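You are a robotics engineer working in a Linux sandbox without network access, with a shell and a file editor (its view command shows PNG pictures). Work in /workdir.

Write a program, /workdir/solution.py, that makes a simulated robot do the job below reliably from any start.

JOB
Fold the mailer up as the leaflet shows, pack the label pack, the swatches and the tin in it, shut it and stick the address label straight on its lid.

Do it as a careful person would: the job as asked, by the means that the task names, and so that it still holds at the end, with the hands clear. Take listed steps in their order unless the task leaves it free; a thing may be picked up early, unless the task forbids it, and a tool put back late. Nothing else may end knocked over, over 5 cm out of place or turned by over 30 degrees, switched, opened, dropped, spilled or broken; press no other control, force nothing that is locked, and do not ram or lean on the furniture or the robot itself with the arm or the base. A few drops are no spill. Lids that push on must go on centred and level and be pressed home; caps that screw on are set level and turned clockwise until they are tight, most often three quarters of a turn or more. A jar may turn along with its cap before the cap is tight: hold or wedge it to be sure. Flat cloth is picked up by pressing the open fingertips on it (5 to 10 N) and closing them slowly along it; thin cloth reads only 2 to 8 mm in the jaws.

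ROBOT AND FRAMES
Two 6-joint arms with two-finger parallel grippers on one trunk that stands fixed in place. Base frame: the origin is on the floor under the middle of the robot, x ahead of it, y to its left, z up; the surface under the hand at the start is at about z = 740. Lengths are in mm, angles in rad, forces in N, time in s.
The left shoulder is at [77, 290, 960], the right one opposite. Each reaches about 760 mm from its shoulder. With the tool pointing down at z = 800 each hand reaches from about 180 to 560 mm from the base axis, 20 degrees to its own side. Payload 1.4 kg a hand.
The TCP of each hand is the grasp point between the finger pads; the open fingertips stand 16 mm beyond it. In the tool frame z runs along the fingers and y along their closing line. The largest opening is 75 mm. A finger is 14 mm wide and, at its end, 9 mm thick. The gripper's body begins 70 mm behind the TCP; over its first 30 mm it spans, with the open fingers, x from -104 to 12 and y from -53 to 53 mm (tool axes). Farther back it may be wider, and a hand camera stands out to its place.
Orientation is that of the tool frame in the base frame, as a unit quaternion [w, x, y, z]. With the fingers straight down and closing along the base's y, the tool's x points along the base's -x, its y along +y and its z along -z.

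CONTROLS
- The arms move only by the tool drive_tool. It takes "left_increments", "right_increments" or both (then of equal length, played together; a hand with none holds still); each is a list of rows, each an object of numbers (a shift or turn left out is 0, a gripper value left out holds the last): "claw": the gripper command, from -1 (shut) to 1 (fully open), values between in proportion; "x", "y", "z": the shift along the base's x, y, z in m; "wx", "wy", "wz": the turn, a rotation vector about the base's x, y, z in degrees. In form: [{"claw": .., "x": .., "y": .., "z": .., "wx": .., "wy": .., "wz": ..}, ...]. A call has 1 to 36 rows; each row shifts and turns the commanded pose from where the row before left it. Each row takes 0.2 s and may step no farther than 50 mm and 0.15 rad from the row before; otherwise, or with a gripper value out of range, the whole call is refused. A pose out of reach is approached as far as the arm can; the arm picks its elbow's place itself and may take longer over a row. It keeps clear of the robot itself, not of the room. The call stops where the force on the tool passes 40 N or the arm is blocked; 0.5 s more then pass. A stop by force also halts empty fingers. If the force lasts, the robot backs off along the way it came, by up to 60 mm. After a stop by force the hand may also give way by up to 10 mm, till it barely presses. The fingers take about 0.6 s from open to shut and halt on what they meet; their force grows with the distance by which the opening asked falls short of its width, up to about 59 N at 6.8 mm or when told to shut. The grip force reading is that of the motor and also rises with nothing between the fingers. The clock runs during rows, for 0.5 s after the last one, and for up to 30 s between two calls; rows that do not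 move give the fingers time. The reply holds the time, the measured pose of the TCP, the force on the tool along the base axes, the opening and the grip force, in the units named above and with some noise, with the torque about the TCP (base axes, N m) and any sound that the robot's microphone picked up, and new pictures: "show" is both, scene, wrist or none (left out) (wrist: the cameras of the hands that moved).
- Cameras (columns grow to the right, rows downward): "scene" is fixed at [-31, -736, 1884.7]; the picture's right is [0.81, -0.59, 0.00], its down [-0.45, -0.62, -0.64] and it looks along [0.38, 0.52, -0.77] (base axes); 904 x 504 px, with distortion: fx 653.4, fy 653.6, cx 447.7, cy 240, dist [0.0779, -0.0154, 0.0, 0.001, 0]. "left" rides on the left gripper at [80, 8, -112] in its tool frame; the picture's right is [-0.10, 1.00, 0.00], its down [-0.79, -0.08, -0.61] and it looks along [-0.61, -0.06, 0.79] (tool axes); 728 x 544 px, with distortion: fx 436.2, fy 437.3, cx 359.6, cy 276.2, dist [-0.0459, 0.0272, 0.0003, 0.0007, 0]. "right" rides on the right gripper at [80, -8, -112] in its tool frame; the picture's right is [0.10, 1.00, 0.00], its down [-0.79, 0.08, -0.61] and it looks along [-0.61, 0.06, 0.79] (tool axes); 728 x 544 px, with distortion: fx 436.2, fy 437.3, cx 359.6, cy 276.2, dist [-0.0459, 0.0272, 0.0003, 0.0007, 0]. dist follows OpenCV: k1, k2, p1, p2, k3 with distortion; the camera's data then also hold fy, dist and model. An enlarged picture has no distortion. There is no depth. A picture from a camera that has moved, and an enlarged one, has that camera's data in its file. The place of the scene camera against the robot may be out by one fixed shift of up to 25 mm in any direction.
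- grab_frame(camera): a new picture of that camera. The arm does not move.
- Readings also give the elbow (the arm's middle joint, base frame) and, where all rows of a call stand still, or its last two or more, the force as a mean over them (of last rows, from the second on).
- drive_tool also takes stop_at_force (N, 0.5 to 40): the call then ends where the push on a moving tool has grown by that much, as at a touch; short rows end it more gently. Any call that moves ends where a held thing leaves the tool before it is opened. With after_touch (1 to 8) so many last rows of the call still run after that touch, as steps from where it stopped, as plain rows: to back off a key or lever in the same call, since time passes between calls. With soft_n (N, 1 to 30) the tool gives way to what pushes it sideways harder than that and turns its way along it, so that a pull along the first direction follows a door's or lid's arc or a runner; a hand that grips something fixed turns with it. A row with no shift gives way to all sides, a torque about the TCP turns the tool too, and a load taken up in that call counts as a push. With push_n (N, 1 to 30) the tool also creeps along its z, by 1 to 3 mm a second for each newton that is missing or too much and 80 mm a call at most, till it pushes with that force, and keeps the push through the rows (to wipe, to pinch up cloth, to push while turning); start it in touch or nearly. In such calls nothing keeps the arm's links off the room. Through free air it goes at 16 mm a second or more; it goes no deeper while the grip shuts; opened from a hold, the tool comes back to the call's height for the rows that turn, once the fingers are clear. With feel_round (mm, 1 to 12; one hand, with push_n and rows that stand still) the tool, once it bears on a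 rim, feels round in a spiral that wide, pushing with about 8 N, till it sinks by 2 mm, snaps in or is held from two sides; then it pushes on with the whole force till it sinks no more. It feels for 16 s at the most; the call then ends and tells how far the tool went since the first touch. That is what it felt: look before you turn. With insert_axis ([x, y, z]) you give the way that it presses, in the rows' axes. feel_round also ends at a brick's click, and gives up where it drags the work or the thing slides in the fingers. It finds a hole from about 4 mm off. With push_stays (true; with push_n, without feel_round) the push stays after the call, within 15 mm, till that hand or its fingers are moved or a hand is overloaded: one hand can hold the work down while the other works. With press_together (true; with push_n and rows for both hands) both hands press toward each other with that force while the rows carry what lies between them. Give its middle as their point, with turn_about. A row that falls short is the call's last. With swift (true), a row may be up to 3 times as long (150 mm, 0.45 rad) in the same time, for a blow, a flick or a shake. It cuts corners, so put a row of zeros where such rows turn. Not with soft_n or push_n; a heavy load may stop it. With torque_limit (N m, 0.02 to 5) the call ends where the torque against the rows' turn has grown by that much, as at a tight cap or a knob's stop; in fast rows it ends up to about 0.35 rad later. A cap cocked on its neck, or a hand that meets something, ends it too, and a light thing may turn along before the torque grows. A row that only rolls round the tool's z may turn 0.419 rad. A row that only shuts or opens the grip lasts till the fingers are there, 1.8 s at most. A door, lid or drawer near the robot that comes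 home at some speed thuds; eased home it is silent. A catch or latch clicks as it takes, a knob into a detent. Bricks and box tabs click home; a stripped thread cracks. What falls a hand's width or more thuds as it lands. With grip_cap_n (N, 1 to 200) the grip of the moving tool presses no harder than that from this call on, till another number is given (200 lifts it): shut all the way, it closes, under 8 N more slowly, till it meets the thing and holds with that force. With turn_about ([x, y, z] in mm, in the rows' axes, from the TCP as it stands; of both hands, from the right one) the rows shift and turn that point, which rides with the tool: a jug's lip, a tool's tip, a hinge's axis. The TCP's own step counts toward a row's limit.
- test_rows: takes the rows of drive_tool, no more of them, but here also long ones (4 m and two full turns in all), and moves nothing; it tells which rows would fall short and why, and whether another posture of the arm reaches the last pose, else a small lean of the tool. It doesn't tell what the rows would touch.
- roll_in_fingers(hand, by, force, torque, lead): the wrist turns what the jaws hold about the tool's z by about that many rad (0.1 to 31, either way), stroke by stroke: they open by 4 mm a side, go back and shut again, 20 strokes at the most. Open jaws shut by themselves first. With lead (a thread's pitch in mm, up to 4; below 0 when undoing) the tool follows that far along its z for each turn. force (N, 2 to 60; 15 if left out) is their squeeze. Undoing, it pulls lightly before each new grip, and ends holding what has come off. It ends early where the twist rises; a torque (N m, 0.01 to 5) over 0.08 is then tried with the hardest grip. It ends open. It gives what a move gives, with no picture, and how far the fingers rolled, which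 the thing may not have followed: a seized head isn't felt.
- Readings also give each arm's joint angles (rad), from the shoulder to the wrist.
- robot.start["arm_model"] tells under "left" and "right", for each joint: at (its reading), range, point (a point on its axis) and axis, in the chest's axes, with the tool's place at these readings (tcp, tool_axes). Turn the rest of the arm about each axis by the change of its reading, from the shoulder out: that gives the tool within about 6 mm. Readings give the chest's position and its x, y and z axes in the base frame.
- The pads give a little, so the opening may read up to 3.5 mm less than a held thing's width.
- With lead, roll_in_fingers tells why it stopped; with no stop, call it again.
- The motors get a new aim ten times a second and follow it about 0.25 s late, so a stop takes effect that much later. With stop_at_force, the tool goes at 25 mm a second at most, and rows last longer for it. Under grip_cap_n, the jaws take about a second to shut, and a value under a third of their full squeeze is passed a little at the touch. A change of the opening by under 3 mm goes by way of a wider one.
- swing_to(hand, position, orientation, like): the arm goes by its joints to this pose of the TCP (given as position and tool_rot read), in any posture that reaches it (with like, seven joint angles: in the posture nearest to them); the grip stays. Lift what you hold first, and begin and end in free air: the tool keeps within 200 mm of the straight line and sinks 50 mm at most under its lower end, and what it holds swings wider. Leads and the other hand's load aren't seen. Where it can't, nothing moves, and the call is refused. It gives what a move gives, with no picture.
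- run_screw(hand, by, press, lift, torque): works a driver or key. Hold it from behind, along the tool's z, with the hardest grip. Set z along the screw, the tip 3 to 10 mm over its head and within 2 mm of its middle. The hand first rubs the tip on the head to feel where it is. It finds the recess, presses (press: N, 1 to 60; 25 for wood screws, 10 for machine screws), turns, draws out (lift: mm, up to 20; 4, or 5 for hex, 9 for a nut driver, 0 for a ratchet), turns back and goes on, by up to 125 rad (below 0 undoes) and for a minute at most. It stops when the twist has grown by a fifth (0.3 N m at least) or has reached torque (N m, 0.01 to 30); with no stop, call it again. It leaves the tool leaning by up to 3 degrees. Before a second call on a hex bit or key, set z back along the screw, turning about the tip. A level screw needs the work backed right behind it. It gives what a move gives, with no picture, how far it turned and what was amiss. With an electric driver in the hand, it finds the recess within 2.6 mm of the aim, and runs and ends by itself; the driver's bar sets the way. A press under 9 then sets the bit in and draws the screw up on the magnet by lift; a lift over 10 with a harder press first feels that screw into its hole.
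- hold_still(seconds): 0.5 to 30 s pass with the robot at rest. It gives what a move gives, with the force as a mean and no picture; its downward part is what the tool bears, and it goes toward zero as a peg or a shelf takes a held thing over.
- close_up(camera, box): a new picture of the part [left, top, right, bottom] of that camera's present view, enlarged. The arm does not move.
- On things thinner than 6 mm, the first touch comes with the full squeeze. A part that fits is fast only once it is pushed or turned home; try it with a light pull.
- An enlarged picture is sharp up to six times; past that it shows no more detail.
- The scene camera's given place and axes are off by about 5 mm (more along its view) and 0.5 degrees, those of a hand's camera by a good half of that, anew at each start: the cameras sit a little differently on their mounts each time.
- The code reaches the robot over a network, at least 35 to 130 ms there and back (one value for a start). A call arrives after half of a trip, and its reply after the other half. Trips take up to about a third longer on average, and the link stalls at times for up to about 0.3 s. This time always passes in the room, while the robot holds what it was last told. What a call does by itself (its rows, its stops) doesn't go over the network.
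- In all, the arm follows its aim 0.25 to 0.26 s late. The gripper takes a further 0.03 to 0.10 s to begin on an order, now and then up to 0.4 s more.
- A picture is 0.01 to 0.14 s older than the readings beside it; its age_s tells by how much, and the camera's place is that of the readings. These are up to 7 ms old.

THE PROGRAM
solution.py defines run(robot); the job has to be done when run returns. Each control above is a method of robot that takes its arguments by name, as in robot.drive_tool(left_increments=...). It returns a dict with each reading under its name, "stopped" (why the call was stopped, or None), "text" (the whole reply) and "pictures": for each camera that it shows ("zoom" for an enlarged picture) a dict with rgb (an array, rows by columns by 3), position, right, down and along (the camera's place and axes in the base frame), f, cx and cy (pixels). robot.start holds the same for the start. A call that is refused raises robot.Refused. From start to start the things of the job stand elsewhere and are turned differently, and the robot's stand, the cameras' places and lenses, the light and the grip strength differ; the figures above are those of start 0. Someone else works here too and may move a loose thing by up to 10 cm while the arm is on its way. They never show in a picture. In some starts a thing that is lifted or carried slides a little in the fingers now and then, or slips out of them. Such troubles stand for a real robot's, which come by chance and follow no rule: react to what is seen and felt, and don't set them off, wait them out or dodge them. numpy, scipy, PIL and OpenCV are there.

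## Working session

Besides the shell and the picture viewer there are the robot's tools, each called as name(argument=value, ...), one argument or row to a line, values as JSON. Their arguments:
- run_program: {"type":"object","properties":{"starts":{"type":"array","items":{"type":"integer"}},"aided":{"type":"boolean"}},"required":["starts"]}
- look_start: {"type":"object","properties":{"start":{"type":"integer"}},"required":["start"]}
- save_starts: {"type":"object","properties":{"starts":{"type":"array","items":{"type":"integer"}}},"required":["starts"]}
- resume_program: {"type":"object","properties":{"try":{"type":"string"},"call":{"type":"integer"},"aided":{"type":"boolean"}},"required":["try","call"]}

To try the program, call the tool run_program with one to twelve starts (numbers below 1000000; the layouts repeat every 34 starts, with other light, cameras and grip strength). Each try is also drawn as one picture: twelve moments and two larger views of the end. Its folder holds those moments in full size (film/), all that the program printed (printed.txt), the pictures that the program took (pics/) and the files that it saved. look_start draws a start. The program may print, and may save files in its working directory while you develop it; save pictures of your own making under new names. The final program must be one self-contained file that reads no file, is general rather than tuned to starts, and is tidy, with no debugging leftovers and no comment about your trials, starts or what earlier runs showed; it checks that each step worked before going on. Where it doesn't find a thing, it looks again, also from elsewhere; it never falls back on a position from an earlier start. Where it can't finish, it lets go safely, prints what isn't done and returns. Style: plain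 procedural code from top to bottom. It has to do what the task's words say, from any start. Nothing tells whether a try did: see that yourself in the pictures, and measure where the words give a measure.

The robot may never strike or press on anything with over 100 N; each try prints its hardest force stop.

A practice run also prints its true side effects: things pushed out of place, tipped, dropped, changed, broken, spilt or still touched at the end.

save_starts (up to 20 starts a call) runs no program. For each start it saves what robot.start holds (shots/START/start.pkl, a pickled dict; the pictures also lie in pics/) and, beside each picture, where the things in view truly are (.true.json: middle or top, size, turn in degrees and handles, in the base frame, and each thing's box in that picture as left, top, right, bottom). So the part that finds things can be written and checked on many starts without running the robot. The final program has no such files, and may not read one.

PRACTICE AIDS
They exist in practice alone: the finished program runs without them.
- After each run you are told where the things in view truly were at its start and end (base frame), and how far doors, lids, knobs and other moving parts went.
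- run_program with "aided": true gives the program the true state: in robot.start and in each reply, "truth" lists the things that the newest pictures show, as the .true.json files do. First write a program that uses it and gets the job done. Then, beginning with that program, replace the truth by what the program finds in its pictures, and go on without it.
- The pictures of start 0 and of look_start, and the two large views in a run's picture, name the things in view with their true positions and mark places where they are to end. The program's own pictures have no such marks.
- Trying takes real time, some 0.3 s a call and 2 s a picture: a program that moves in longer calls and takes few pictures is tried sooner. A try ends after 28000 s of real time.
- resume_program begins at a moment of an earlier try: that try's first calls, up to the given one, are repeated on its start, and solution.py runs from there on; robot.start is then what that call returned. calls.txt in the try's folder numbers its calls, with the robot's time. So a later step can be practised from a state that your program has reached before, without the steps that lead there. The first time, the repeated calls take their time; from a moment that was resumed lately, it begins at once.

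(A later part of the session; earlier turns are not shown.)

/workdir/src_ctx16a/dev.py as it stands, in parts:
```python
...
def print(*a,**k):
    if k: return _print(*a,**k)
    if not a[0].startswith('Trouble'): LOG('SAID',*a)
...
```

```bash
cd /workdir && cat src/g_main.py && ./sl 100_start50 590 735 200
```

```text
# ---------------------------------------------------------------- the job

ANYWHERE = dict(far=np.inf, askew=np.inf)


def is_shut(job, least=172):
    return job.angles["back"] + job.angles["lid"] > least and job.angles["tuck"] > 65


def settle(job, far, askew):
    """Bring the mailer to its working place, if it is farther off than this."""
    for _ in range(3):
        if (np.linalg.norm(job.box[:2, 3] - job.place[:2, 3]) < far
                and abs(wrap(yaw_of(job.box) - yaw_of(job.place))) < askew):
            return
        if is_shut(job, 150):
            shift_shut_box(job, job.place)
            observe(job, tucked_in(job.angles["lid"]))
        elif job.angles["front"] > 70 and job.angles["lid"] < 25:
            carry_box(job, job.place)
            observe(job)
        elif job.angles["front"] < 30:
            bring_blank(job, job.place)


def attempt(job, step, *details, far=20, askew=5):
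    """Try a step, then look at the mailer. A step gives the angles that it should have left creases at."""
    try:
        if not any(arm.push.any() for arm in job.arms):
            settle(job, far, askew)
        observe(job, step(job, *details))
    except (Trouble, job.robot.Refused) as trouble:
        print(f"Trouble: {trouble}.")
        LOG('TROUBLE',step.__name__,details,str(trouble)[:110])
        withdraw(job)
        observe(job, loose_creases(job))


def work(job, task, is_done, step, *details, tries=3, prepare=lambda: None, **limits):
    """Repeat a step till it is done."""
    for _ in range(tries):
        if not is_done():
            prepare()
            attempt(job, step, *details, **limits)
    if not is_done():
        raise Trouble(f"could not {task}")


def fold(job, crease, least, step, *details, **options):
    """Repeat a step till a crease stands at this angle or beyond."""
    name = crease if isinstance(crease, str) else f"{HANDS[crease[1] > 0]} {crease[0]}"
    work(job, f"fold the {name} flap", lambda: job.angles[crease] > least, step, *details, **options)


def lift_side(job, side, least):
    work(job, f"raise the {HANDS[side > 0]} side flap",
         lambda: job.angles["top", side] + job.angles["inner", side] > least, pinch_side, side, tries=8)


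def survey(job):
    """Find the blank, the things and the free room, and learn the arms' errors on the way."""
    for arm in job.arms:
        take_over(job, arm)
    missing = "the blank"
    for change in ELSEWHERE:
        views = [view for place in SURVEY + CLOSE + [REST] for view in look_from(job, np.add(place, change), *job.arms)]
        if learn_arms(job, views):
            found = {name: find_thing(job, views, name) for name in THINGS}
            job.things.update({name: pose for name, pose in found.items() if pose is not None})
            missing = " and ".join(f"the {name}" for name in THINGS if name not in job.things)
            if not missing:
                break
    else:
        raise Trouble(f"{missing} could not be found")
    label = job.things["address label"]
    if label[:2, 1] @ (label[:2, 3] - job.arms[1].points[0][:2]) < 0:
        job.things["address label"] = label @ turn(Z, 180)
    plan_places(job, views)


def fold_mailer(job):
    """Raise the front wall, turn it toward the robot, fold the ears in and lock the side walls over them."""
    job.place = job.first
    observe(job)
    for name in PACKED:
        work(job, f"move the {name} out of the way", lambda: is_parked(job, name), park, name, tries=7, **ANYWHERE)
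    fold(job, "front", 70, lay_front, tries=4, far=40, askew=9,
         prepare=lambda: fold(job, "front", 17.5, pinch_front, tries=8))
    if job.angles["front"] < 84:
        attempt(job, lay_front)
    job.place = job.second
    for side in (1, -1):
        lift_side(job, side, 17)
    for side in (1, -1):
        fold(job, ("back ear", side), 78, lay_back_ear, side, tries=4,
             prepare=lambda: fold(job, ("back ear", side), 19, pinch_back_ear, side, tries=8))
    for side in (1, -1):
        fold(job, ("front ear", side), 75, fold_front_ear, side, far=14)
    for side in (1, -1):
        work(job, "lock a side wall", lambda: side in job.locked, fold_side, side, far=12, askew=4,
             prepare=lambda: lift_side(job, side, 13))


def pack_things(job):
    job.place = job.third
    for name in PACKED:
        work(job, f"pack the {name}", lambda: name in job.packed, pack, name, tries=6, far=15, askew=4)


def shut_lid(job):
    exact = dict(far=12, askew=3)
    fold(job, "tuck", 74, fold_tuck, tries=5, **exact)
    work(job, "crease the wings", lambda: min(job.angles["wing", -1], job.angles["wing", 1]) > 20,
         crease_wings, **exact)
    work(job, "shut the lid", lambda: is_shut(job), push_lid, tries=4,
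         prepare=lambda: fold(job, "lid", 33, lower_wings, **exact))
    if not job.went_home:
        attempt(job, push_lid)


def label_lid(job):
    job.place = flat(430, -10, -74)
    work(job, "lay the address label on the lid", lambda: job.labelled, stick_label, tries=4)
    for _ in range(3):
        work(job, "shut the lid again", lambda: is_shut(job, 165), push_lid, **ANYWHERE)
        attempt(job, rub_label, **ANYWHERE)
        if is_shut(job, 177):
            break
    off, askew = label_error(job) or (np.inf, np.inf)
    observe(job, tucked_in(job.angles["lid"]))
    if off > 15 or askew > 6:
        raise Trouble("the address label does not lie straight in its place")
    if not (job.went_home and is_shut(job, 175)):
        raise Trouble("the lid is not all the way down")


def run(robot):
    job = SimpleNamespace(robot=robot, arms=[make_arm(robot.start, name) for name in HANDS],
                          angles=dict.fromkeys(FOLDS, 0.0), things={}, clicks=0, locked=[], packed=[], roll=None,
                          went_home=False, labelled=False, clearance=np.zeros((1, 1)))
    take_readings(job, robot.start)
    steps = {"find the things": survey, "fold the mailer": fold_mailer, "pack it": pack_things,
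             "shut it": shut_lid, "stick the address label on": label_lid}
    for task, step in list(steps.items()):
        try:
            step(job)
        except (Trouble, ValueError, robot.Refused) as trouble:
            print(f"Giving up: {trouble}. Not done: {', '.join(steps)}.")
            withdraw(job)
            return
        del steps[task]
    print("The mailer is folded, packed, shut and labelled.")
[590 997s] squeezed  l:tip[-75.6  71.  128.5] err[-0.6 -4.  -3.3] F[-0.8  1.5  3.2] w2 r:tip[ 18.7  67.5 148.3] err[ 0.7 -6.  -1. ] F[ 0.1 -1.4  1.3] w16 F~88 B=84 L=-1 T=157 lW=-1 rW=-1 box=[379, 8, 
[596 1007s] ==> (378,0,-93) sh0.86 lid:-3 tuck:95 w-:-3 w+:-3
[603 1020s] gripped  l:tip[-122.5   74.2  132.4] err[-1.5 -0.4  0.9] F[-0.5  1.7  0.1] w2 r:tip[120.7  73.6 130.9] err[-0.2 -0.9 -0.6] F[0.8 0.2 0.7] w2 F~88 B~84 L=-1 T~157 lW=-3 rW=-4 box=[376, 5, 7
[605 1025s] bent  l:tip[-96.   38.6 136.4] err[ 1.2 -2.3  0.6] F[-1.4 -3.  -1.3] w2 r:tip[ 97.1  39.6 134.5] err[-0.  -1.3 -1.4] F[ 2.2 -0.9  0.6] w2 F~88 B~84 L=-1 T=93 lW=71 rW=73 box=[376, 2, 742],
[610 1032s] ==> (379,-2,-92) sh0.83 lid:-4 w-:33 w+:37
[615 1043s] in  l:tip[-95.6  48.3 141.7] err[-3.3 -1.8 -1.5] F[-4.5 -3.5 -1.1] w27 r:tip[ 95.9  46.9 139.6] err[ 3.6 -3.2 -3.6] F[ 4.1 -2.8 -0.4] w27 F~88 B~84 L=-3 T=93 lW=84 rW=84 box=[372, 1, 742],
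[617 1044s] clamp  l:tip[-91.4  48.8 141. ] err[ 0.2 -1.2 -2.2] F[-9.6 -4.2  2.5] w27 r:tip[ 93.2  46.8 139.2] err[ 1.6 -3.3 -4. ] F[10.  -2.9  1.4] w27 F~88 B~84 L=-3 T=93 lW=88 rW=87 box=[371, 0, 74
[619 1046s] 98  l:tip[-90.2  29.2 135.9] err[1.4 0.7 0.3] F[-9.6  2.9  2.7] w27 r:tip[ 91.8  27.3 135.5] err[ 0.3 -1.1 -0.2] F[9.8 3.  3. ] w27 F~88 B~84 L=10 T=93 lW=89 rW=88 box=[371, 0, 741],-92,t0
[621 1048s] 114  l:tip[-90.2  13.5 127.7] err[1.4 3.5 5.5] F[-10.6   2.8   2.3] w27 r:tip[ 91.3  12.4 126.9] err[-0.2  2.4  4.7] F[11.   2.   3.6] w27 F~88 B~84 L~10 T~93 lW=90 rW=89 box=[371, 0, 741]
[623 1050s] 130  l:tip[-89.3   2.  116.4] err[ 2.2  5.8 12.2] F[-12.    0.8   4.7] w27 r:tip[ 90.5   1.5 115.9] err[-0.9  5.3 11.8] F[12.2 -0.1  4.3] w27 F~88 B~84 L~10 T~93 lW=90 rW=90 box=[373, 0, 7
[625 1051s] 146  l:tip[-89.6 -10.6  83.9] err[1.8 1.1 1.9] F[-12.1   0.    4.4] w27 r:tip[91.8 -8.4 83.3] err[0.4 3.3 1.3] F[10.5  0.7  2.5] w27 F~88 B~84 L~10 T~93 lW=88 rW=88 box=[386, -1, 741],-92,
[632 1060s] ==> (377,-3,-94) sh0.73 lid:43 w-:90 w+:88
[638 1076s] 34  r:tip[  7.8 -17.9 114.1] err[ 1.3 -1.   3.2] F[-2.2  1.1  2.5] w29 F=88 B=84 L=60 T=118 lW=88 rW=88 box=[379, 0, 741],-93,t0
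[640 1078s] 20  r:tip[  7.7 -26.7  89.4] err[ 1.2 -0.4 -1.8] F[ 0.1 -1.   5. ] w26 F=88 B=84 L=77 T=120 lW=88 rW=88 box=[381, 0, 741],-93,t0
[642 1081s] 0  r:tip[  8.4 -38.1  66.2] err[ 1.9  7.9 -2.1] F[ 1.1 -1.9  3. ] w54 F=88 B=84 L=96 T=92 lW~88 rW=89 box=[379, -1, 741],-94,t0
[644 1083s] pressed  r:tip[ 10.4 -37.8  61. ] err[ 3.9  8.2 -4.4] F[-0.1 -3.9 13.7] w54 F=88 B=84 L=99 T=92 lW~88 rW=89 box=[379, -1, 741],-94,t0
[650 1098s] ==> (377,-7,-94) sh0.80 OFF[2.5 0.3] 0.3 t0 lid:98 tuck:77!92 t-:84!80 i+:95!99
[661 1120s] ==> (430,-13,-74) sh0.94 lid:80 tuck:95 i+:95!99
[667 1132s] label fit 0.09 [-0.3  7.4  0. ]
[687 1160s] label fit 0.99 [ 1.5 -0.5 -0.1]
[687 1160s] label vs truth [-0.6  1.1 -0.1] -0.1
[687 1160s] TROUBLE stick_label () the right hand cannot reach [ 563. -404.  882.]
[693 1167s] ==> (429,-13,-74) sh0.94 lid:80 tuck:94 w-:84!89 w+:93!88 i+:95!99
[699 1181s] label fit 0.99 [ 1.7 -0.7 -0.2]
[699 1181s] label vs truth [-0.7  1.4 -0.2] -0.1
[699 1181s] TROUBLE stick_label () the right hand cannot reach [ 563. -403.  882.]
[705 1187s] ==> (429,-12,-74) sh0.91 lid:80 tuck:95 w-:86 w+:96!88 i+:95!99
[711 1202s] label fit 0.99 [ 1.7 -0.6 -0. ]
[711 1202s] label vs truth [-0.8  1.3 -0. ] -0.1
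[711 1202s] TROUBLE stick_label () the right hand cannot reach [ 563. -403.  882.]
[717 1209s] ==> (429,-14,-75) sh0.85 OFF[ 2.6 -1.9] -0.5 t0 lid:81 tuck:95 w-:86 w+:98!88 i+:95!99
[723 1224s] label fit 0.98 [ 1.7 -0.6  0.2]
[723 1224s] label vs truth [-0.7  1.3  0.2] -0.1
[723 1224s] TROUBLE stick_label () the right hand cannot reach [ 563. -403.  882.]
[729 1230s] ==> (428,-13,-74) sh0.94 lid:80 tuck:95 w-:86 w+:97!88 i+:95!99
[729 1230s] SAID Giving up: could not lay the address label on the lid. Not done: stick the address label on.
[732 1239s] END F=88 B~84 L~80 T=93 lW=89 rW=88 box=[432, -8, 741],-74,t0
```

```bash
cd /workdir && cat src/f_label.py
```

```text
# ---------------------------------------------------------------- the address label

LABEL_EDGE = edge_points([np.array([(-30, -52.5), (30, -52.5), (30, 52.5), (-30, 52.5)])], 0, 3)


def fit_label(views, pose, hanging=False):
    """Fit the edges of the label, or of its far end if it hangs. Gives its pose and the share that was found."""
    points, directions = (part[LABEL_EDGE[0][:, 1] > (12 if hanging else -60)] for part in LABEL_EDGE)
    spread = (9, 9, 3, 0.1, 0.02, 0.1) if hanging else (9, 9, 0.3, 0.002, 0.002, 0.15)
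    papers = [np.where(view.hidden, np.nan,
                       cv2.morphologyEx(view.tints["white"] * 255, cv2.MORPH_CLOSE, np.ones((9, 9)))) for view in views]
    change = np.zeros(6)

    def moved(change):
        return pose @ frame(rotation(change[3:]), change[:3])

    def misses(change):
        places = carry(moved(change), points)
        return np.concatenate([((found - project(view.picture, view.camera, places)) * normals).sum(1)[good]
                               for view, (found, normals, good, _) in zip(views, matches)] + [change / spread])

    for reach in (30, 24, 16, 10, 6, 4, 3):
        matches = [find_edges(view, paper, view.camera, carry(moved(change), points),
                              directions @ moved(change)[:3, :3].T, reach, 18) for view, paper in zip(views, papers)]
        change = least_squares(misses, change, loss="cauchy", f_scale=reach / 4, x_scale=spread).x
    in_sight = sum(visible.sum() for *_, visible in matches)
    return moved(change), np.sum(np.abs(misses(change)[:-6]) < 1.5) / max(len(points) / 2, in_sight)


def see_label(job):
    """The label's pose on its feeder, from close by."""
    right, name = job.arms[1], "address label"
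    right.opening = 75
    for _ in range(3):
        place, views = job.things[name][:3, 3], []
        heading = wrist_heading(right, place)
        for turned in (95, 60):
            swing(job, right, within_reach(right, lambda lean: [
                hand(place, heading + turned, carry(turn(Z, heading), -lean * X), (-20, 0, 125))])[0])
            views += look(job, right)
        pose, share = fit_label(views, job.things[name])
        LOG('label fit',round(share,2),(inverse(job.things[name])@pose)[:3,3])
        if share > 0.55:
            return pose
        look_from(job, REST, right)
        seek(job, right, name)
    raise Trouble("the address label could not be made out")


def label_grip(label, pitch, roll, depth=11.0):
    """The hand at the label's near end, one finger over it and one under it."""
    return label @ hand((0, depth - LABEL_SIZE[1] / 2, 0), 90 + roll * 90, (pitch - 90) * Y)


def peel_label(job, label):
    """Draw the label up off its feeder. Gives the side that the hand's camera is on."""
    right = job.arms[1]
    back = shift(*label[:3, :3] @ (0, -30, 0))
    grips = [(label_grip(label, pitch, roll), roll) for pitch in (28, 34, 40, 46) for roll in (-1, 1)]
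    grip, roll = max(grips, key=lambda way: min(0.15, room_of(right, [back @ way[0], way[0], shift(z=70) @ way[0]])))
    right.opening = 26
    swing(job, right, shift(z=70) @ back @ grip)
    move(job, right, back @ grip, within=2)
    move(job, right, point(grip, speed=50), within=1.5, grip_cap_n=200)
    move(job, right, [point(grip, 0), point(grip), point(grip)])
    MARK(job,'gripped',right)
    upward = label[:3, :3] @ (0, 0.15, 0.52)
    move(job, right, [shift(*upward * length) @ grip for length in (45, 150)], speed=30)
    return roll


def label_spot(job):
    """The place on the shut lid where the leaflet shows the label."""
    return job.box @ shift(*carry(panel_pose("lid", job.angles), (20, 180.2, 0)))


def look_at_spot(job):
    left, views = job.arms[0], []
    left.opening = 0
    for heading, lean in ((0, (-28, 0, 0)), (-40, (-26, -4, 0))):
        swing(job, left, label_spot(job) @ hand((0, 35, 10), heading, lean, (0, 0, 150)))
        views += look(job, left)
    return views


def holding(spot, roll, slope, lift=0.0, length=94.5):
    """The hand with the label, whose far edge lies on the lid while the rest rises at this slope."""
    return spot @ hand((0, 52.5, 3 + lift) + length * direction(-Y, slope), 90 + roll * 90, -62 * Y)


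def aim_label(job, roll):
    """Hold the label over the lid and see how it hangs. Gives the spot to aim at, allowing for the
    label's drift as it goes down, or None if no label hangs there."""
    right, spot = job.arms[1], label_spot(job)
    right.opening = 0
    swing(job, right, holding(spot, roll, 39, 45))
    move(job, right, holding(spot, roll, 39, 14), within=1.5)
    views = look_at_spot(job)
    tip = frame(spot[:3, :3], carry(right.pose, TIP * Z))
    pose, share = fit_label(views, tip @ shift(0, 74, -59) @ turn(X, -43) @ shift(y=-52.5), hanging=True)
    hangs = flat(*carry(pose, 52.5 * Y)[:2], yaw_of(pose), spot[2, 3]) @ shift(y=-52.5)
    LOG('hangs',round(share,2),carry(inverse(spot)@pose,52.5*Y),round(yaw_of(inverse(spot)@pose),1)); LAB(job)
    return spot @ shift(-4, 4.5) @ inverse(hangs) @ spot if share > 0.4 else None


def smooth_label(job, along):
    """Rub a half of the label on: the fingertips press on it and spread, which doesn't drag the mailer."""
    left, spot = job.arms[0], label_spot(job)

    def way(across, height, opening=None, force=0.0):
        pose = hand((across, along, 3 + along * 0.05 + height), 0, (-30, -3, 0))
        return point(spot @ pose, opening, -force * Z)

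    go_above(job, left, way(0, 10).pose, 0, 25)
    for across in (0, 21, -21):
        with suppress(Stopped):
            move(job, left, [way(across, 10, 0), point(way(across, 1).pose, speed=25), way(across, 0, 0, 4)]
                 + [way(across, 0, opening, 7) for opening in (0, 13, 26, 40, 40)] + [way(across, 0, 40, 2)])
        move(job, left, way(across, 10))
    move(job, left, way(-21, 60))


def free_finger(job, aim, roll):
    """The finger under the label's stiff end sticks to it. Pitch it upright while pressing on the lid,
    then part the jaws, so that the other finger holds the label down."""
    right = job.arms[1]

    def way(pitch, opening, height, back=0.0, force=0.0):
        under = np.array([0, -42 - back, height])
        pose = hand(under + direction(Y, 90 - pitch) * opening / 2, 90 + roll * 90, (pitch - 90) * Y)
        return point(aim @ pose, opening, -force * Z)

    move(job, right, [way(28, 0, 11), way(28, 18, 11), way(28, 18, 11)])
    for force in (5, 8, 11):
        with suppress(Stopped):
            for stretch in ([(32, 18, 7, 0, force / 2), (40, 18, 5, 1, force)], [(60, 18, 4, 3, force)],
                            [(80, 18, 2, 5, force), (97, 18, 0, 6, force)]):
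                move(job, right, [way(*stage) for stage in stretch], speed=80)
            move(job, right, [way(97, 12 + back, 0.1 * back, back, force + 1) for back in (6, 12, 18, 24)], speed=20)
            SIDE(job,'peeled')
            if (right.pose[:3, 3] - way(97, 36, 0, 24).pose[:3, 3])[2] < 9:
                break
    move(job, right, [way(97, 36, 3, 24, 2), way(97, 36, 27, 24), way(97, 36, 70, 24)], speed=50)
    SIDE(job,'free'); LAB(job)


def label_error(job):
    """How far the label lies from its place and how askew, or None if it isn't seen on the lid."""
    pose, share = fit_label(look_at_spot(job), label_spot(job))
    off = inverse(label_spot(job)) @ pose
    LOG('final label',round(share,2),off[:3,3],round(yaw_of(off),1)); LAB(job)
    return (np.linalg.norm(off[:2, 3]), abs(yaw_of(off))) if share > 0.45 else None


def stick_label(job):
    """Lay the label on the lid from its far edge on. A label that has clung to the finger is still in the hand."""
    left, right = job.arms
    if job.roll is None:
        job.roll = peel_label(job, see_label(job))
    aim = aim_label(job, job.roll)
    if aim is None:
        job.roll = None
        raise Trouble("the address label is not in the hand")
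    move(job, right, holding(aim, job.roll, 39, 9), within=1.5)
    move(job, right, [holding(aim, job.roll, slope) for slope in (39, 36, 28, 18, 10, 5)], speed=27)
    MARK(job,'down',right); LAB(job)
    smooth_label(job, 25)
    swing(job, left, rest_pose(left))
    free_finger(job, aim, job.roll)
    observe(job, tucked_in(job.angles["lid"]))
    job.labelled = label_error(job) is not None


def rub_label(job):
    smooth_label(job, -25)
    return tucked_in(97)
```

```bash
cd /workdir && ls runs/100_start50 && cat runs/100_start50/printed.txt | tail -20; python3 - <<'E'
import pickle,numpy as np,glob,json
np.set_printoptions(precision=1,suppress=True)
exec(open('/workdir/tools/views.py').read())
for f in sorted(glob.glob('shots/*/pics/*scene*.true.json'),key=lambda f:int(f.split('/')[1])):
    s=int(f.split('/')[1])
    if s>33: continue
    t=json.load(open(f))
    items=t if isinstance(t,list) else t.get('things',t)
    if s==0: print(str(items)[:1500])
    break
E
```

```text
calls.txt
film
film.png
job.pkl
log.txt
pics
printed.txt
rec.pkl
solution.py
start.pkl
states.pkl
views.pkl
[{'name': 'mailer', 'centre': [450.0, 24.0, 741.0], 'size': [196.0, 118.0, 3.0], 'yaw': 167.0, 'tilt': 0, 'foot_top_z': [740.0, 743.0], 'box': [378, 228, 478, 295]}, {'name': 'label pack', 'centre': [448.0, 242.0, 748.0], 'size': [80.0, 45.0, 16.0], 'yaw': 98.0, 'tilt': 0, 'foot_top_z': [740.0, 756.0], 'box': [355, 185, 373, 200]}, {'name': 'mailer inside', 'top': [449.0, 20.0, 743.0], 'size': [152.0, 91.0], 'yaw': 167.0}, {'name': 'swatches', 'centre': [414.0, 346.0, 748.0], 'size': [75.0, 42.0, 17.0], 'yaw': -128.0, 'tilt': 0, 'foot_top_z': [740.0, 757.0], 'box': [327, 168, 350, 194]}, {'name': 'tin', 'centre': [407.0, -391.0, 748.0], 'size': [49.0, 49.0, 17.0], 'yaw': 54.0, 'tilt':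 0, 'foot_top_z': [740.0, 757.0], 'box': [522, 397, 549, 425]}, {'name': 'address label', 'centre': [615.0, -348.0, 815.0], 'size': [60.0, 105.0, 0.0], 'yaw': -60.0, 'tilt': 0, 'foot_top_z': [814.0, 816.0], 'box': [582, 294, 628, 348]}, {'name': 'mailer right lid wing', 'centre': [303.0, -127.0, 741.0], 'handles': [[278.0, -134.0, 741.0]], 'moves': 'turns', 'axis': [0.22, 0.98, 0.0], 'pivot': [326.0, -130.0, 741.0], 'now': 0.0, 'shut_open': [90.0, 0.0], 'box': [393, 316, 429, 360]}, {'name': 'mailer right back ear', 'centre': [312.0, -36.0, 741.0], 'handles': [[293.0, -27.0, 741.0]], 'moves': 'turns', 'axis': [0.22, 0.98, 0.0], 'pivot': [337.0, -44.0, 741.0], 'now': 0.0, 'shut_open': [90.0, 0.0], 'box': [372, 295, 406, 320]}, {'name': 'mailer lid', 'centre': [410.0, -151.0, 741.0], 'moves': 'turn
```

```bash
cd /workdir && cat src/a_core.py
```

```text
import re
from contextlib import suppress
from types import SimpleNamespace

import cv2
import numpy as np
from scipy.optimize import least_squares
from scipy.spatial.transform import Rotation

# Lengths are in mm and forces in N. Angles given by hand are in degrees.
TABLE = 740.0
CARD = 3.0
HANDS = ("left", "right")
X, Y, Z = np.eye(3)


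class Trouble(Exception):
    """A step that cannot be finished."""


class Stopped(Trouble):
    """A move that the robot broke off."""


# ---------------------------------------------------------------- geometry

def rotation(vector):
    return cv2.Rodrigues(np.asarray(vector, float))[0]


def rotation_vector(matrix):
    return Rotation.from_matrix(matrix).as_rotvec()


def frame(matrix=np.eye(3), point=(0, 0, 0)):
    result = np.eye(4)
    result[:3, :3] = matrix
    result[:3, 3] = point
    return result


def shift(x=0.0, y=0.0, z=0.0):
    return frame(point=(x, y, z))


def turn(axis, degrees, point=(0, 0, 0)):
    matrix = rotation(unit(axis) * np.radians(degrees))
    return frame(matrix, np.asarray(point, float) - matrix @ point)


def flat(x, y, yaw, z=TABLE):
    return shift(x, y, z) @ turn(Z, yaw)


def yaw_of(pose):
    return np.degrees(np.arctan2(pose[1, 0], pose[0, 0]))


def wrap(degrees):
    return (degrees + 180) % 360 - 180


def unit(vector):
    return np.asarray(vector, float) / np.linalg.norm(vector)


def inverse(pose):
    return frame(pose[:3, :3].T, -pose[:3, :3].T @ pose[:3, 3])


def carry(pose, points):
    return np.asarray(points, float) @ pose[:3, :3].T + pose[:3, 3]


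def difference(goal, pose):
    return np.r_[goal[:3, 3] - pose[:3, 3], rotation_vector(goal[:3, :3] @ pose[:3, :3].T)]


def between(first, second, part):
    step = difference(second, first) * part
    return frame(rotation(step[3:]) @ first[:3, :3], first[:3, 3] + step[:3])


# ---------------------------------------------------------------- arms

JOINTS = [0, 1, 3, 4, 5, 6]
TIP = 16.0
STIFFNESS = np.array([80, 80, 80, 10, 10, 10.0])
PLAY = np.array([3.5, 2.0, 1.3, 3.0, 4.2, 4.0]) / 1000
FRICTION = np.array([[5, 26, 17, 22, 15, 18], [5, 22, 16, 22, 15, 18]]) / 1000
SAG = np.array([0, 0.6, 4.0, 4.5, 6.0, 0]) / 1000
ERROR_SPREAD = np.array([0.02, 0.02, 0.025, 0.035, 0.035, 0.06] + [0.008, 0.016, 0.008] + [4.0] * 3
                        + [0.005] * 3 + [3.0] * 3 + [0.0025] * 3 + [0.005] * 3)


def make_arm(start, name):
    model = start["arm_model"][name]
    chest = np.array([0, 0, round(start["chest position"][2])])
    axes = np.array(model["axis"])[JOINTS]
    arm = SimpleNamespace(
        name=name, side=1 if name == "left" else -1,
        zero=np.array(model["at"])[JOINTS], limits=np.array(model["range"])[JOINTS],
        points=np.array(model["point"])[JOINTS] + chest,
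        axes=axes / np.linalg.norm(axes, axis=1)[:, None],
        tool=frame(Rotation.from_matrix(np.array(model["tool_axes"]).T).as_matrix(),
                   np.array(model["tcp"]) + chest),
        error=np.zeros(len(ERROR_SPREAD)), lag=np.zeros(6), opening=75.0,
        push=np.zeros(3), touch=TIP * Z, resting=0, taken_from=None)
    arm.joints = arm.zero.copy()
    arm.lens = inverse(read_pose(start, name)) @ camera_pose(start["pictures"][name])
    return arm


def read_pose(reply, name):
    w, x, y, z = reply[name + "_tool_rot"]
    return frame(Rotation.from_quat([x, y, z, w]).as_matrix(), reply[name + "_position"])


def chain(arm, joints):
    """The tool's pose by the robot's own model, with each joint's axis and a point on it."""
    matrix, offset = np.eye(3), np.zeros(3)
    axes, points = np.empty((6, 3)), np.empty((6, 3))
    for i in range(6):
        axes[i], points[i] = matrix @ arm.axes[i], matrix @ arm.points[i] + offset
        matrix = matrix @ rotation(arm.axes[i] * (joints[i] - arm.zero[i]))
        offset = points[i] - matrix @ arm.points[i]
    return frame(matrix, offset) @ arm.tool, axes, points


def jacobian(pose, axes, points):
    return np.vstack([np.cross(axes, pose[:3, 3] - points).T, axes.T])


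def weight_torques(pose, axes, points):
    middles = np.array([points[0], (points[1] + points[2]) / 2, (points[2] + points[3]) / 2,
                        points[4], points[4], (2 * points[5] + pose[:3, 3]) / 3])
    weights = np.array([0, 1.3, 1.0, 0.8, 0, 0.8]) * 9.8e-3
    levers = (np.cumsum((middles * weights[:, None])[::-1], 0)[::-1]
              - points * np.cumsum(weights[::-1])[::-1, None])
    return axes[:, 1] * levers[:, 0] - axes[:, 0] * levers[:, 1]


def true_pose(arm, joints, lag, error=None):
    """Where the tool really is: the motors' angles with offsets, play and sag, on a leaning base."""
    error = arm.error if error is None else error
    bent = joints + error[:6] - (PLAY + error[18:]) * lag + SAG * weight_torques(*chain(arm, joints))
    lean = rotation(error[6:9])
    return frame(lean, arm.points[0] - lean @ arm.points[0] + error[9:12]) @ chain(arm, bent)[0]


def solve(arm, goal, seed, lag=None):
    """Joint angles for a pose (by the true model if lag is given) and how far they fall short."""
    scale = np.array([1, 1, 1, 200, 200, 200.0])
    joints = np.array(seed, float)
    for _ in range(40):
        links = chain(arm, joints)
        miss = difference(goal, links[0] if lag is None else true_pose(arm, joints, lag)) * scale
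        if np.abs(miss).max() < 0.05:
            break
        slope = jacobian(*links) * scale[:, None]
        step = np.linalg.solve(slope.T @ slope + 9 * np.eye(6), slope.T @ miss)
        joints = np.clip(joints + step * min(1, 0.4 / (np.abs(step).max() + 1e-9)), *arm.limits.T)
    return joints, np.linalg.norm(miss)


def take_readings(job, reply):
    for arm in job.arms:
        if arm.name + "_position" in reply:
            arm.joints = solve(arm, read_pose(reply, arm.name),
                               np.array(reply[arm.name + "_joint angles"])[JOINTS])[0]
            arm.width = reply[arm.name + "_width"]
            arm.force = np.array(reply[arm.name + "_wrist_force"])
            arm.pose = true_pose(arm, arm.joints, arm.lag)


def reset_command(job, arm):
    """Set the arm's commanded pose to where it stands, so that the command is known."""
    pose = chain(arm, arm.joints)[0]
    x, y, z, w = Rotation.from_matrix(pose[:3, :3]).as_quat()
    arm.command = arm.joints.copy()
    take_readings(job, job.robot.swing_to(hand=arm.name, position=pose[:3, 3].tolist(),
                                          orientation=[float(w), float(x), float(y), float(z)]))


def take_over(job, arm, reset=True):
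    if reset:
        reset_command(job, arm)
    arm.aim, arm.goal, arm.push, arm.touch = arm.command.copy(), arm.pose, np.zeros(3), TIP * Z


def point(pose, opening=None, push=(0, 0, 0), speed=None):
    """A waypoint: the tool's pose, the opening, the force to press with and the speed to it."""
    return SimpleNamespace(pose=pose, opening=opening, push=np.asarray(push, float), speed=speed)


def as_point(way):
    return way if isinstance(way, SimpleNamespace) else point(way)


def plan_steps(arms, paths, speed):
    """Cut the arms' paths into rows of equal number: (pose, opening, push) for each."""
    states = [(arm.goal, arm.opening, arm.push) for arm in arms]
    steps = [[] for _ in arms]
    for stage in range(max(len(path) for path in paths)):
        goals, count = [], 1
        for (pose, opening, push), path in zip(states, paths):
            way = as_point(path[stage]) if stage < len(path) else point(pose, push=push)
            goal = (way.pose, opening if way.opening is None else way.opening, way.push)
            gap = difference(goal[0], pose)
            length = max(np.linalg.norm(gap[:3]), 260 * np.linalg.norm(gap[3:]))
            count = max(count, int(np.ceil(length / (0.2 * (way.speed or speed)) - 0.05)))
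            goals.append(goal)
        for rows, state, goal in zip(steps, states, goals):
            for part in np.arange(1, count + 1) / count:
                rows.append((between(state[0], goal[0], part), goal[1], state[2] + (goal[2] - state[2]) * part))
        states = goals
    return steps


def joint_commands(arm, steps):
    """Commands that lead each joint by its friction, and by the torque for the wanted push."""
    commands = []
    for pose, opening, push in steps:
        joints, short = solve(arm, pose, arm.aim, arm.lag)
        if short > 6:
            raise Trouble(f"the {arm.name} hand cannot reach {np.round(pose[:3, 3])}")
        arm.lag = np.clip(arm.lag + (joints - arm.aim) / 0.003, -1, 1)
        arm.aim = solve(arm, pose, joints, arm.lag)[0]
        arm.resting = arm.resting + 1 if np.allclose(pose, arm.goal) and not push.any() else 0
        arm.goal, arm.opening, arm.push = pose, opening, push
        commands.append((np.clip(arm.aim + lead_of(arm) * (0.3 if arm.resting else 1), *arm.limits.T), opening))
    return commands


def lead_of(arm):
    return arm.lag * np.where(arm.lag > 0, FRICTION[1], FRICTION[0]) + strain(arm, arm.aim, arm.push)


def strain(arm, joints, push):
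    """How far the command must lie beyond the joints for the hand to press with this force."""
    pose, axes, points = chain(arm, joints)
    return np.cross(axes, carry(pose, arm.touch) - points) @ push / 1000 / STIFFNESS


def rows_for(arms, stages):
    """Rows of drive_tool for each arm, and for each row the stage that it belongs to."""
    rows, owners = [[] for _ in arms], []
    starts = [chain(arm, arm.command)[0] for arm in arms]
    for number, stage in enumerate(stages):
        ends = [chain(arm, joints)[0] for arm, (joints, _) in zip(arms, stage)]
        gaps = [difference(end, start) for end, start in zip(ends, starts)]
        count = int(max(max(np.linalg.norm(gap[:3]) / 49, np.linalg.norm(gap[3:]) / 0.148) for gap in gaps)) + 1
        if len(owners) + count > 36:
            break
        for own, gap, (_, opening) in zip(rows, gaps, stage):
            values = np.r_[gap[:3] / 1000, np.degrees(gap[3:])] / count
            row = dict(zip(("x", "y", "z", "wx", "wy", "wz"), values.tolist()))
            own += [dict(row, claw=float(np.clip(opening / 37.5 - 1, -1, 1)))] * count
        owners += [number] * count
        starts = ends
    return rows, owners


def send(job, arms, commands, **options):
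    """Play joint commands. Card that is being folded may lose touch with the jaws, which breaks
    a call off; the move then goes on from there. A stop makes both arms drop their commands."""
    stages = list(zip(*commands))
    while stages:
        rows, owners = rows_for(arms, stages)
        reply = job.robot.drive_tool(**{arm.name + "_increments": own for arm, own in zip(arms, rows)}, **options)
        take_readings(job, reply)
        job.clicks += reply["text"].count("click")
        overloaded = max(np.linalg.norm(arm.force) for arm in job.arms) > 38
        if not (reply["stopped"] or overloaded or "out of reach" in reply["text"]):
            for arm, (joints, _) in zip(arms, stages[owners[-1]]):
                arm.command = joints
            stages = stages[owners[-1] + 1:]
            continue
        idle = [arm for arm in job.arms if all(arm is not busy for busy in arms)]
        held = [(arm.command, arm.opening) for arm in idle]
        lost = re.search(r"row (\d+).*held thing left", reply["stopped"] or "")
        for arm in job.arms:
            reset_command(job, arm)
        if not lost:
            for arm in arms:
                take_over(job, arm, reset=False)
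            if idle and idle[0].push.any() and np.linalg.norm(idle[0].force) < 30:
                send(job, idle, [held])
            elif idle:
                take_over(job, idle[0], reset=False)
            raise Stopped("the arm was stopped: " + (reply["stopped"] or "it could not go on"))
        stages = [(*stage, *held) for stage in stages[owners[int(lost.group(1)) - 1]:]]
        arms = [*arms, *idle]


def move(job, *pairs, speed=120, within=None, **options):
    """Move arms along their paths together: move(job, arm, path, other arm, its path)."""
    arms = pairs[0::2]
    paths = [path if isinstance(path, list) else [path] for path in pairs[1::2]]
    steps = plan_steps(arms, paths, speed)
    send(job, arms, [joint_commands(arm, own) for arm, own in zip(arms, steps)], **options)
    for _ in range(4 if within else 0):
        off = [arm for arm in arms if not arm.push.any() and np.linalg.norm(arm.force) < 7
               and np.linalg.norm(carry(arm.goal, TIP * Z) - carry(arm.pose, TIP * Z)) > within]
        if not off:
            break
        send(job, off, [[(trim(arm), arm.opening)] for arm in off])


def trim(arm):
    """A command that takes up what the joints still lack."""
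    lack = arm.aim - arm.joints
    needed = np.abs(lack) > np.array([0.0012, 0.0012, 0.0015, 0.0025, 0.003, 0.006])
    onward = np.sign(lack) * arm.lag > 0.9
    band = np.where(lack > 0, FRICTION[1], FRICTION[0])
    command = np.where(onward, arm.command + lack, arm.aim + np.sign(lack) * band * 0.8)
    arm.lag = np.where(needed, np.sign(lack), arm.lag)
    arm.aim = solve(arm, arm.goal, arm.aim, arm.lag)[0]
    return np.clip(np.where(needed, command, 0.8 * arm.command + 0.2 * arm.joints), *arm.limits.T)


def swing(job, *pairs, speed=0.55):
    """Move arms by their joints through free air: swing(job, arm, pose, other arm, its pose)."""
    arms, goals = pairs[0::2], pairs[1::2]
    ends = [solve(arm, goal, posture(arm, goal), arm.lag)[0] for arm, goal in zip(arms, goals)]
    count = max(int(np.abs(end - arm.aim).max() / (0.2 * speed)) + 1 for arm, end in zip(arms, ends))
    paths = [[true_pose(arm, arm.aim + (end - arm.aim) * k / count, arm.lag) for k in range(1, count)] + [goal]
             for arm, end, goal in zip(arms, ends, goals)]
    move(job, *(item for pair in zip(arms, paths) for item in pair), speed=400)


def posture(arm, goal):
    """A plain elbow-up posture to begin the search for a far pose from."""
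    wrist = carry(goal, [-44, 0, -167]) - arm.points[0]
    heading = np.arctan2(wrist[1], wrist[0])
    roll = wrap(np.degrees(np.arctan2(-goal[0, 1], goal[1, 1]) - heading))
    return np.array([-arm.side * heading, 0.6, 1.5, 1.0, 1.57, np.radians(np.clip(roll, -110, 110)) * arm.side])


def hand(place, heading=0.0, lean=(0, 0, 0), grip=(0, 0, TIP)):
    """The tool's pose with its point `grip` at `place`. The fingers point down, the camera looks
    toward `heading`, and then the hand leans toward the direction of `lean` by its length in degrees."""
    pose = turn(Z, heading) @ frame(np.diag([-1.0, 1, -1]))
    if np.any(lean):
        pose = turn(np.cross(Z, lean), np.linalg.norm(lean)) @ pose
    return shift(*place) @ pose @ shift(*-np.asarray(grip, float))
```

```bash
cd /workdir && cat tools/views.py; python3 - <<'E'
import pickle,numpy as np,glob,json
np.set_printoptions(precision=1,suppress=True)
for f in sorted(glob.glob('shots/*/pics/*scene*.true.json'),key=lambda f:int(f.split('/')[1])):
    s=int(f.split('/')[1])
    if s>33: continue
    t=json.load(open(f))
    for i in t:
        if i['name']=='address label': print(s,i['centre'],i['yaw'],end=' | ')
print()
j=pickle.load(open('runs/100_start50/job.pkl','rb'))
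print(type(j))
E
grep -n -i "label" runs/100_start50/log.txt | cut -c1-200 | head -20
```

```text
"""exec this: loads src, gives load(run) -> (start, job, views)"""
import pickle,glob,sys,time,os,numpy as np
exec(''.join(open(f).read() for f in sorted(glob.glob('/workdir/src/[a-w]_*.py'))))
np.set_printoptions(suppress=True,linewidth=200,precision=1)
def LOG(*a): print(*a)
def MARK(*a): pass
def records(run):
    f=open(f'/workdir/runs/{run}/views.pkl','rb'); out=[]
    try:
        while 1: out.append(pickle.load(f))
    except EOFError: return out
def mkjob(run):
    st=pickle.load(open(f'/workdir/runs/{run}/start.pkl','rb'))
    return SimpleNamespace(arms=[make_arm(st,n) for n in HANDS],sightings=[],placings=[],clicks=0)
def mkview(job,r,errors=False):
    pic=dict(r['picture'],rgb=cv2.imdecode(r['png'],1))
    for a,s in zip(job.arms,r['arms']):
        a.joints,a.lag,a.width=s['joints'],s['lag'],s['width']; a.aim=a.joints
        if errors: a.error=s['error']
        a.pose=true_pose(a,a.joints,a.lag)
    job.robot=SimpleNamespace(grab_frame=lambda camera:{'pictures':{camera:pic}})
    v=hand_view(job,job.arms[r['name']=='right']); v.rec=r; return v
def sheet(ims,cols,size,path='/workdir/v/a.png'):
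    ims=[cv2.resize(i,size,interpolation=cv2.INTER_AREA) for i in ims]; ims+=[ims[0]*0]*(-len(ims)%cols)
    cv2.imwrite(path,np.vstack([np.hstack(ims[i:i+cols]) for i in range(0,len(ims),cols)])[:,:,::-1])
91:[667 1132s] label fit 0.09 [-0.3  7.4  0. ]
92:[687 1160s] label fit 0.99 [ 1.5 -0.5 -0.1]
93:[687 1160s] label vs truth [-0.6  1.1 -0.1] -0.1
94:[687 1160s] TROUBLE stick_label () the right hand cannot reach [ 563. -404.  882.]
96:[699 1181s] label fit 0.99 [ 1.7 -0.7 -0.2]
97:[699 1181s] label vs truth [-0.7  1.4 -0.2] -0.1
98:[699 1181s] TROUBLE stick_label () the right hand cannot reach [ 563. -403.  882.]
100:[711 1202s] label fit 0.99 [ 1.7 -0.6 -0. ]
101:[711 1202s] label vs truth [-0.8  1.3 -0. ] -0.1
102:[711 1202s] TROUBLE stick_label () the right hand cannot reach [ 563. -403.  882.]
104:[723 1224s] label fit 0.98 [ 1.7 -0.6  0.2]
105:[723 1224s] label vs truth [-0.7  1.3  0.2] -0.1
106:[723 1224s] TROUBLE stick_label () the right hand cannot reach [ 563. -403.  882.]
108:[729 1230s] SAID Giving up: could not lay the address label on the lid. Not done: stick the address label on.Traceback (most recent call last):
  File "<stdin>", line 8, in <module>
TypeError: string indices must be integers, not 'str'
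```

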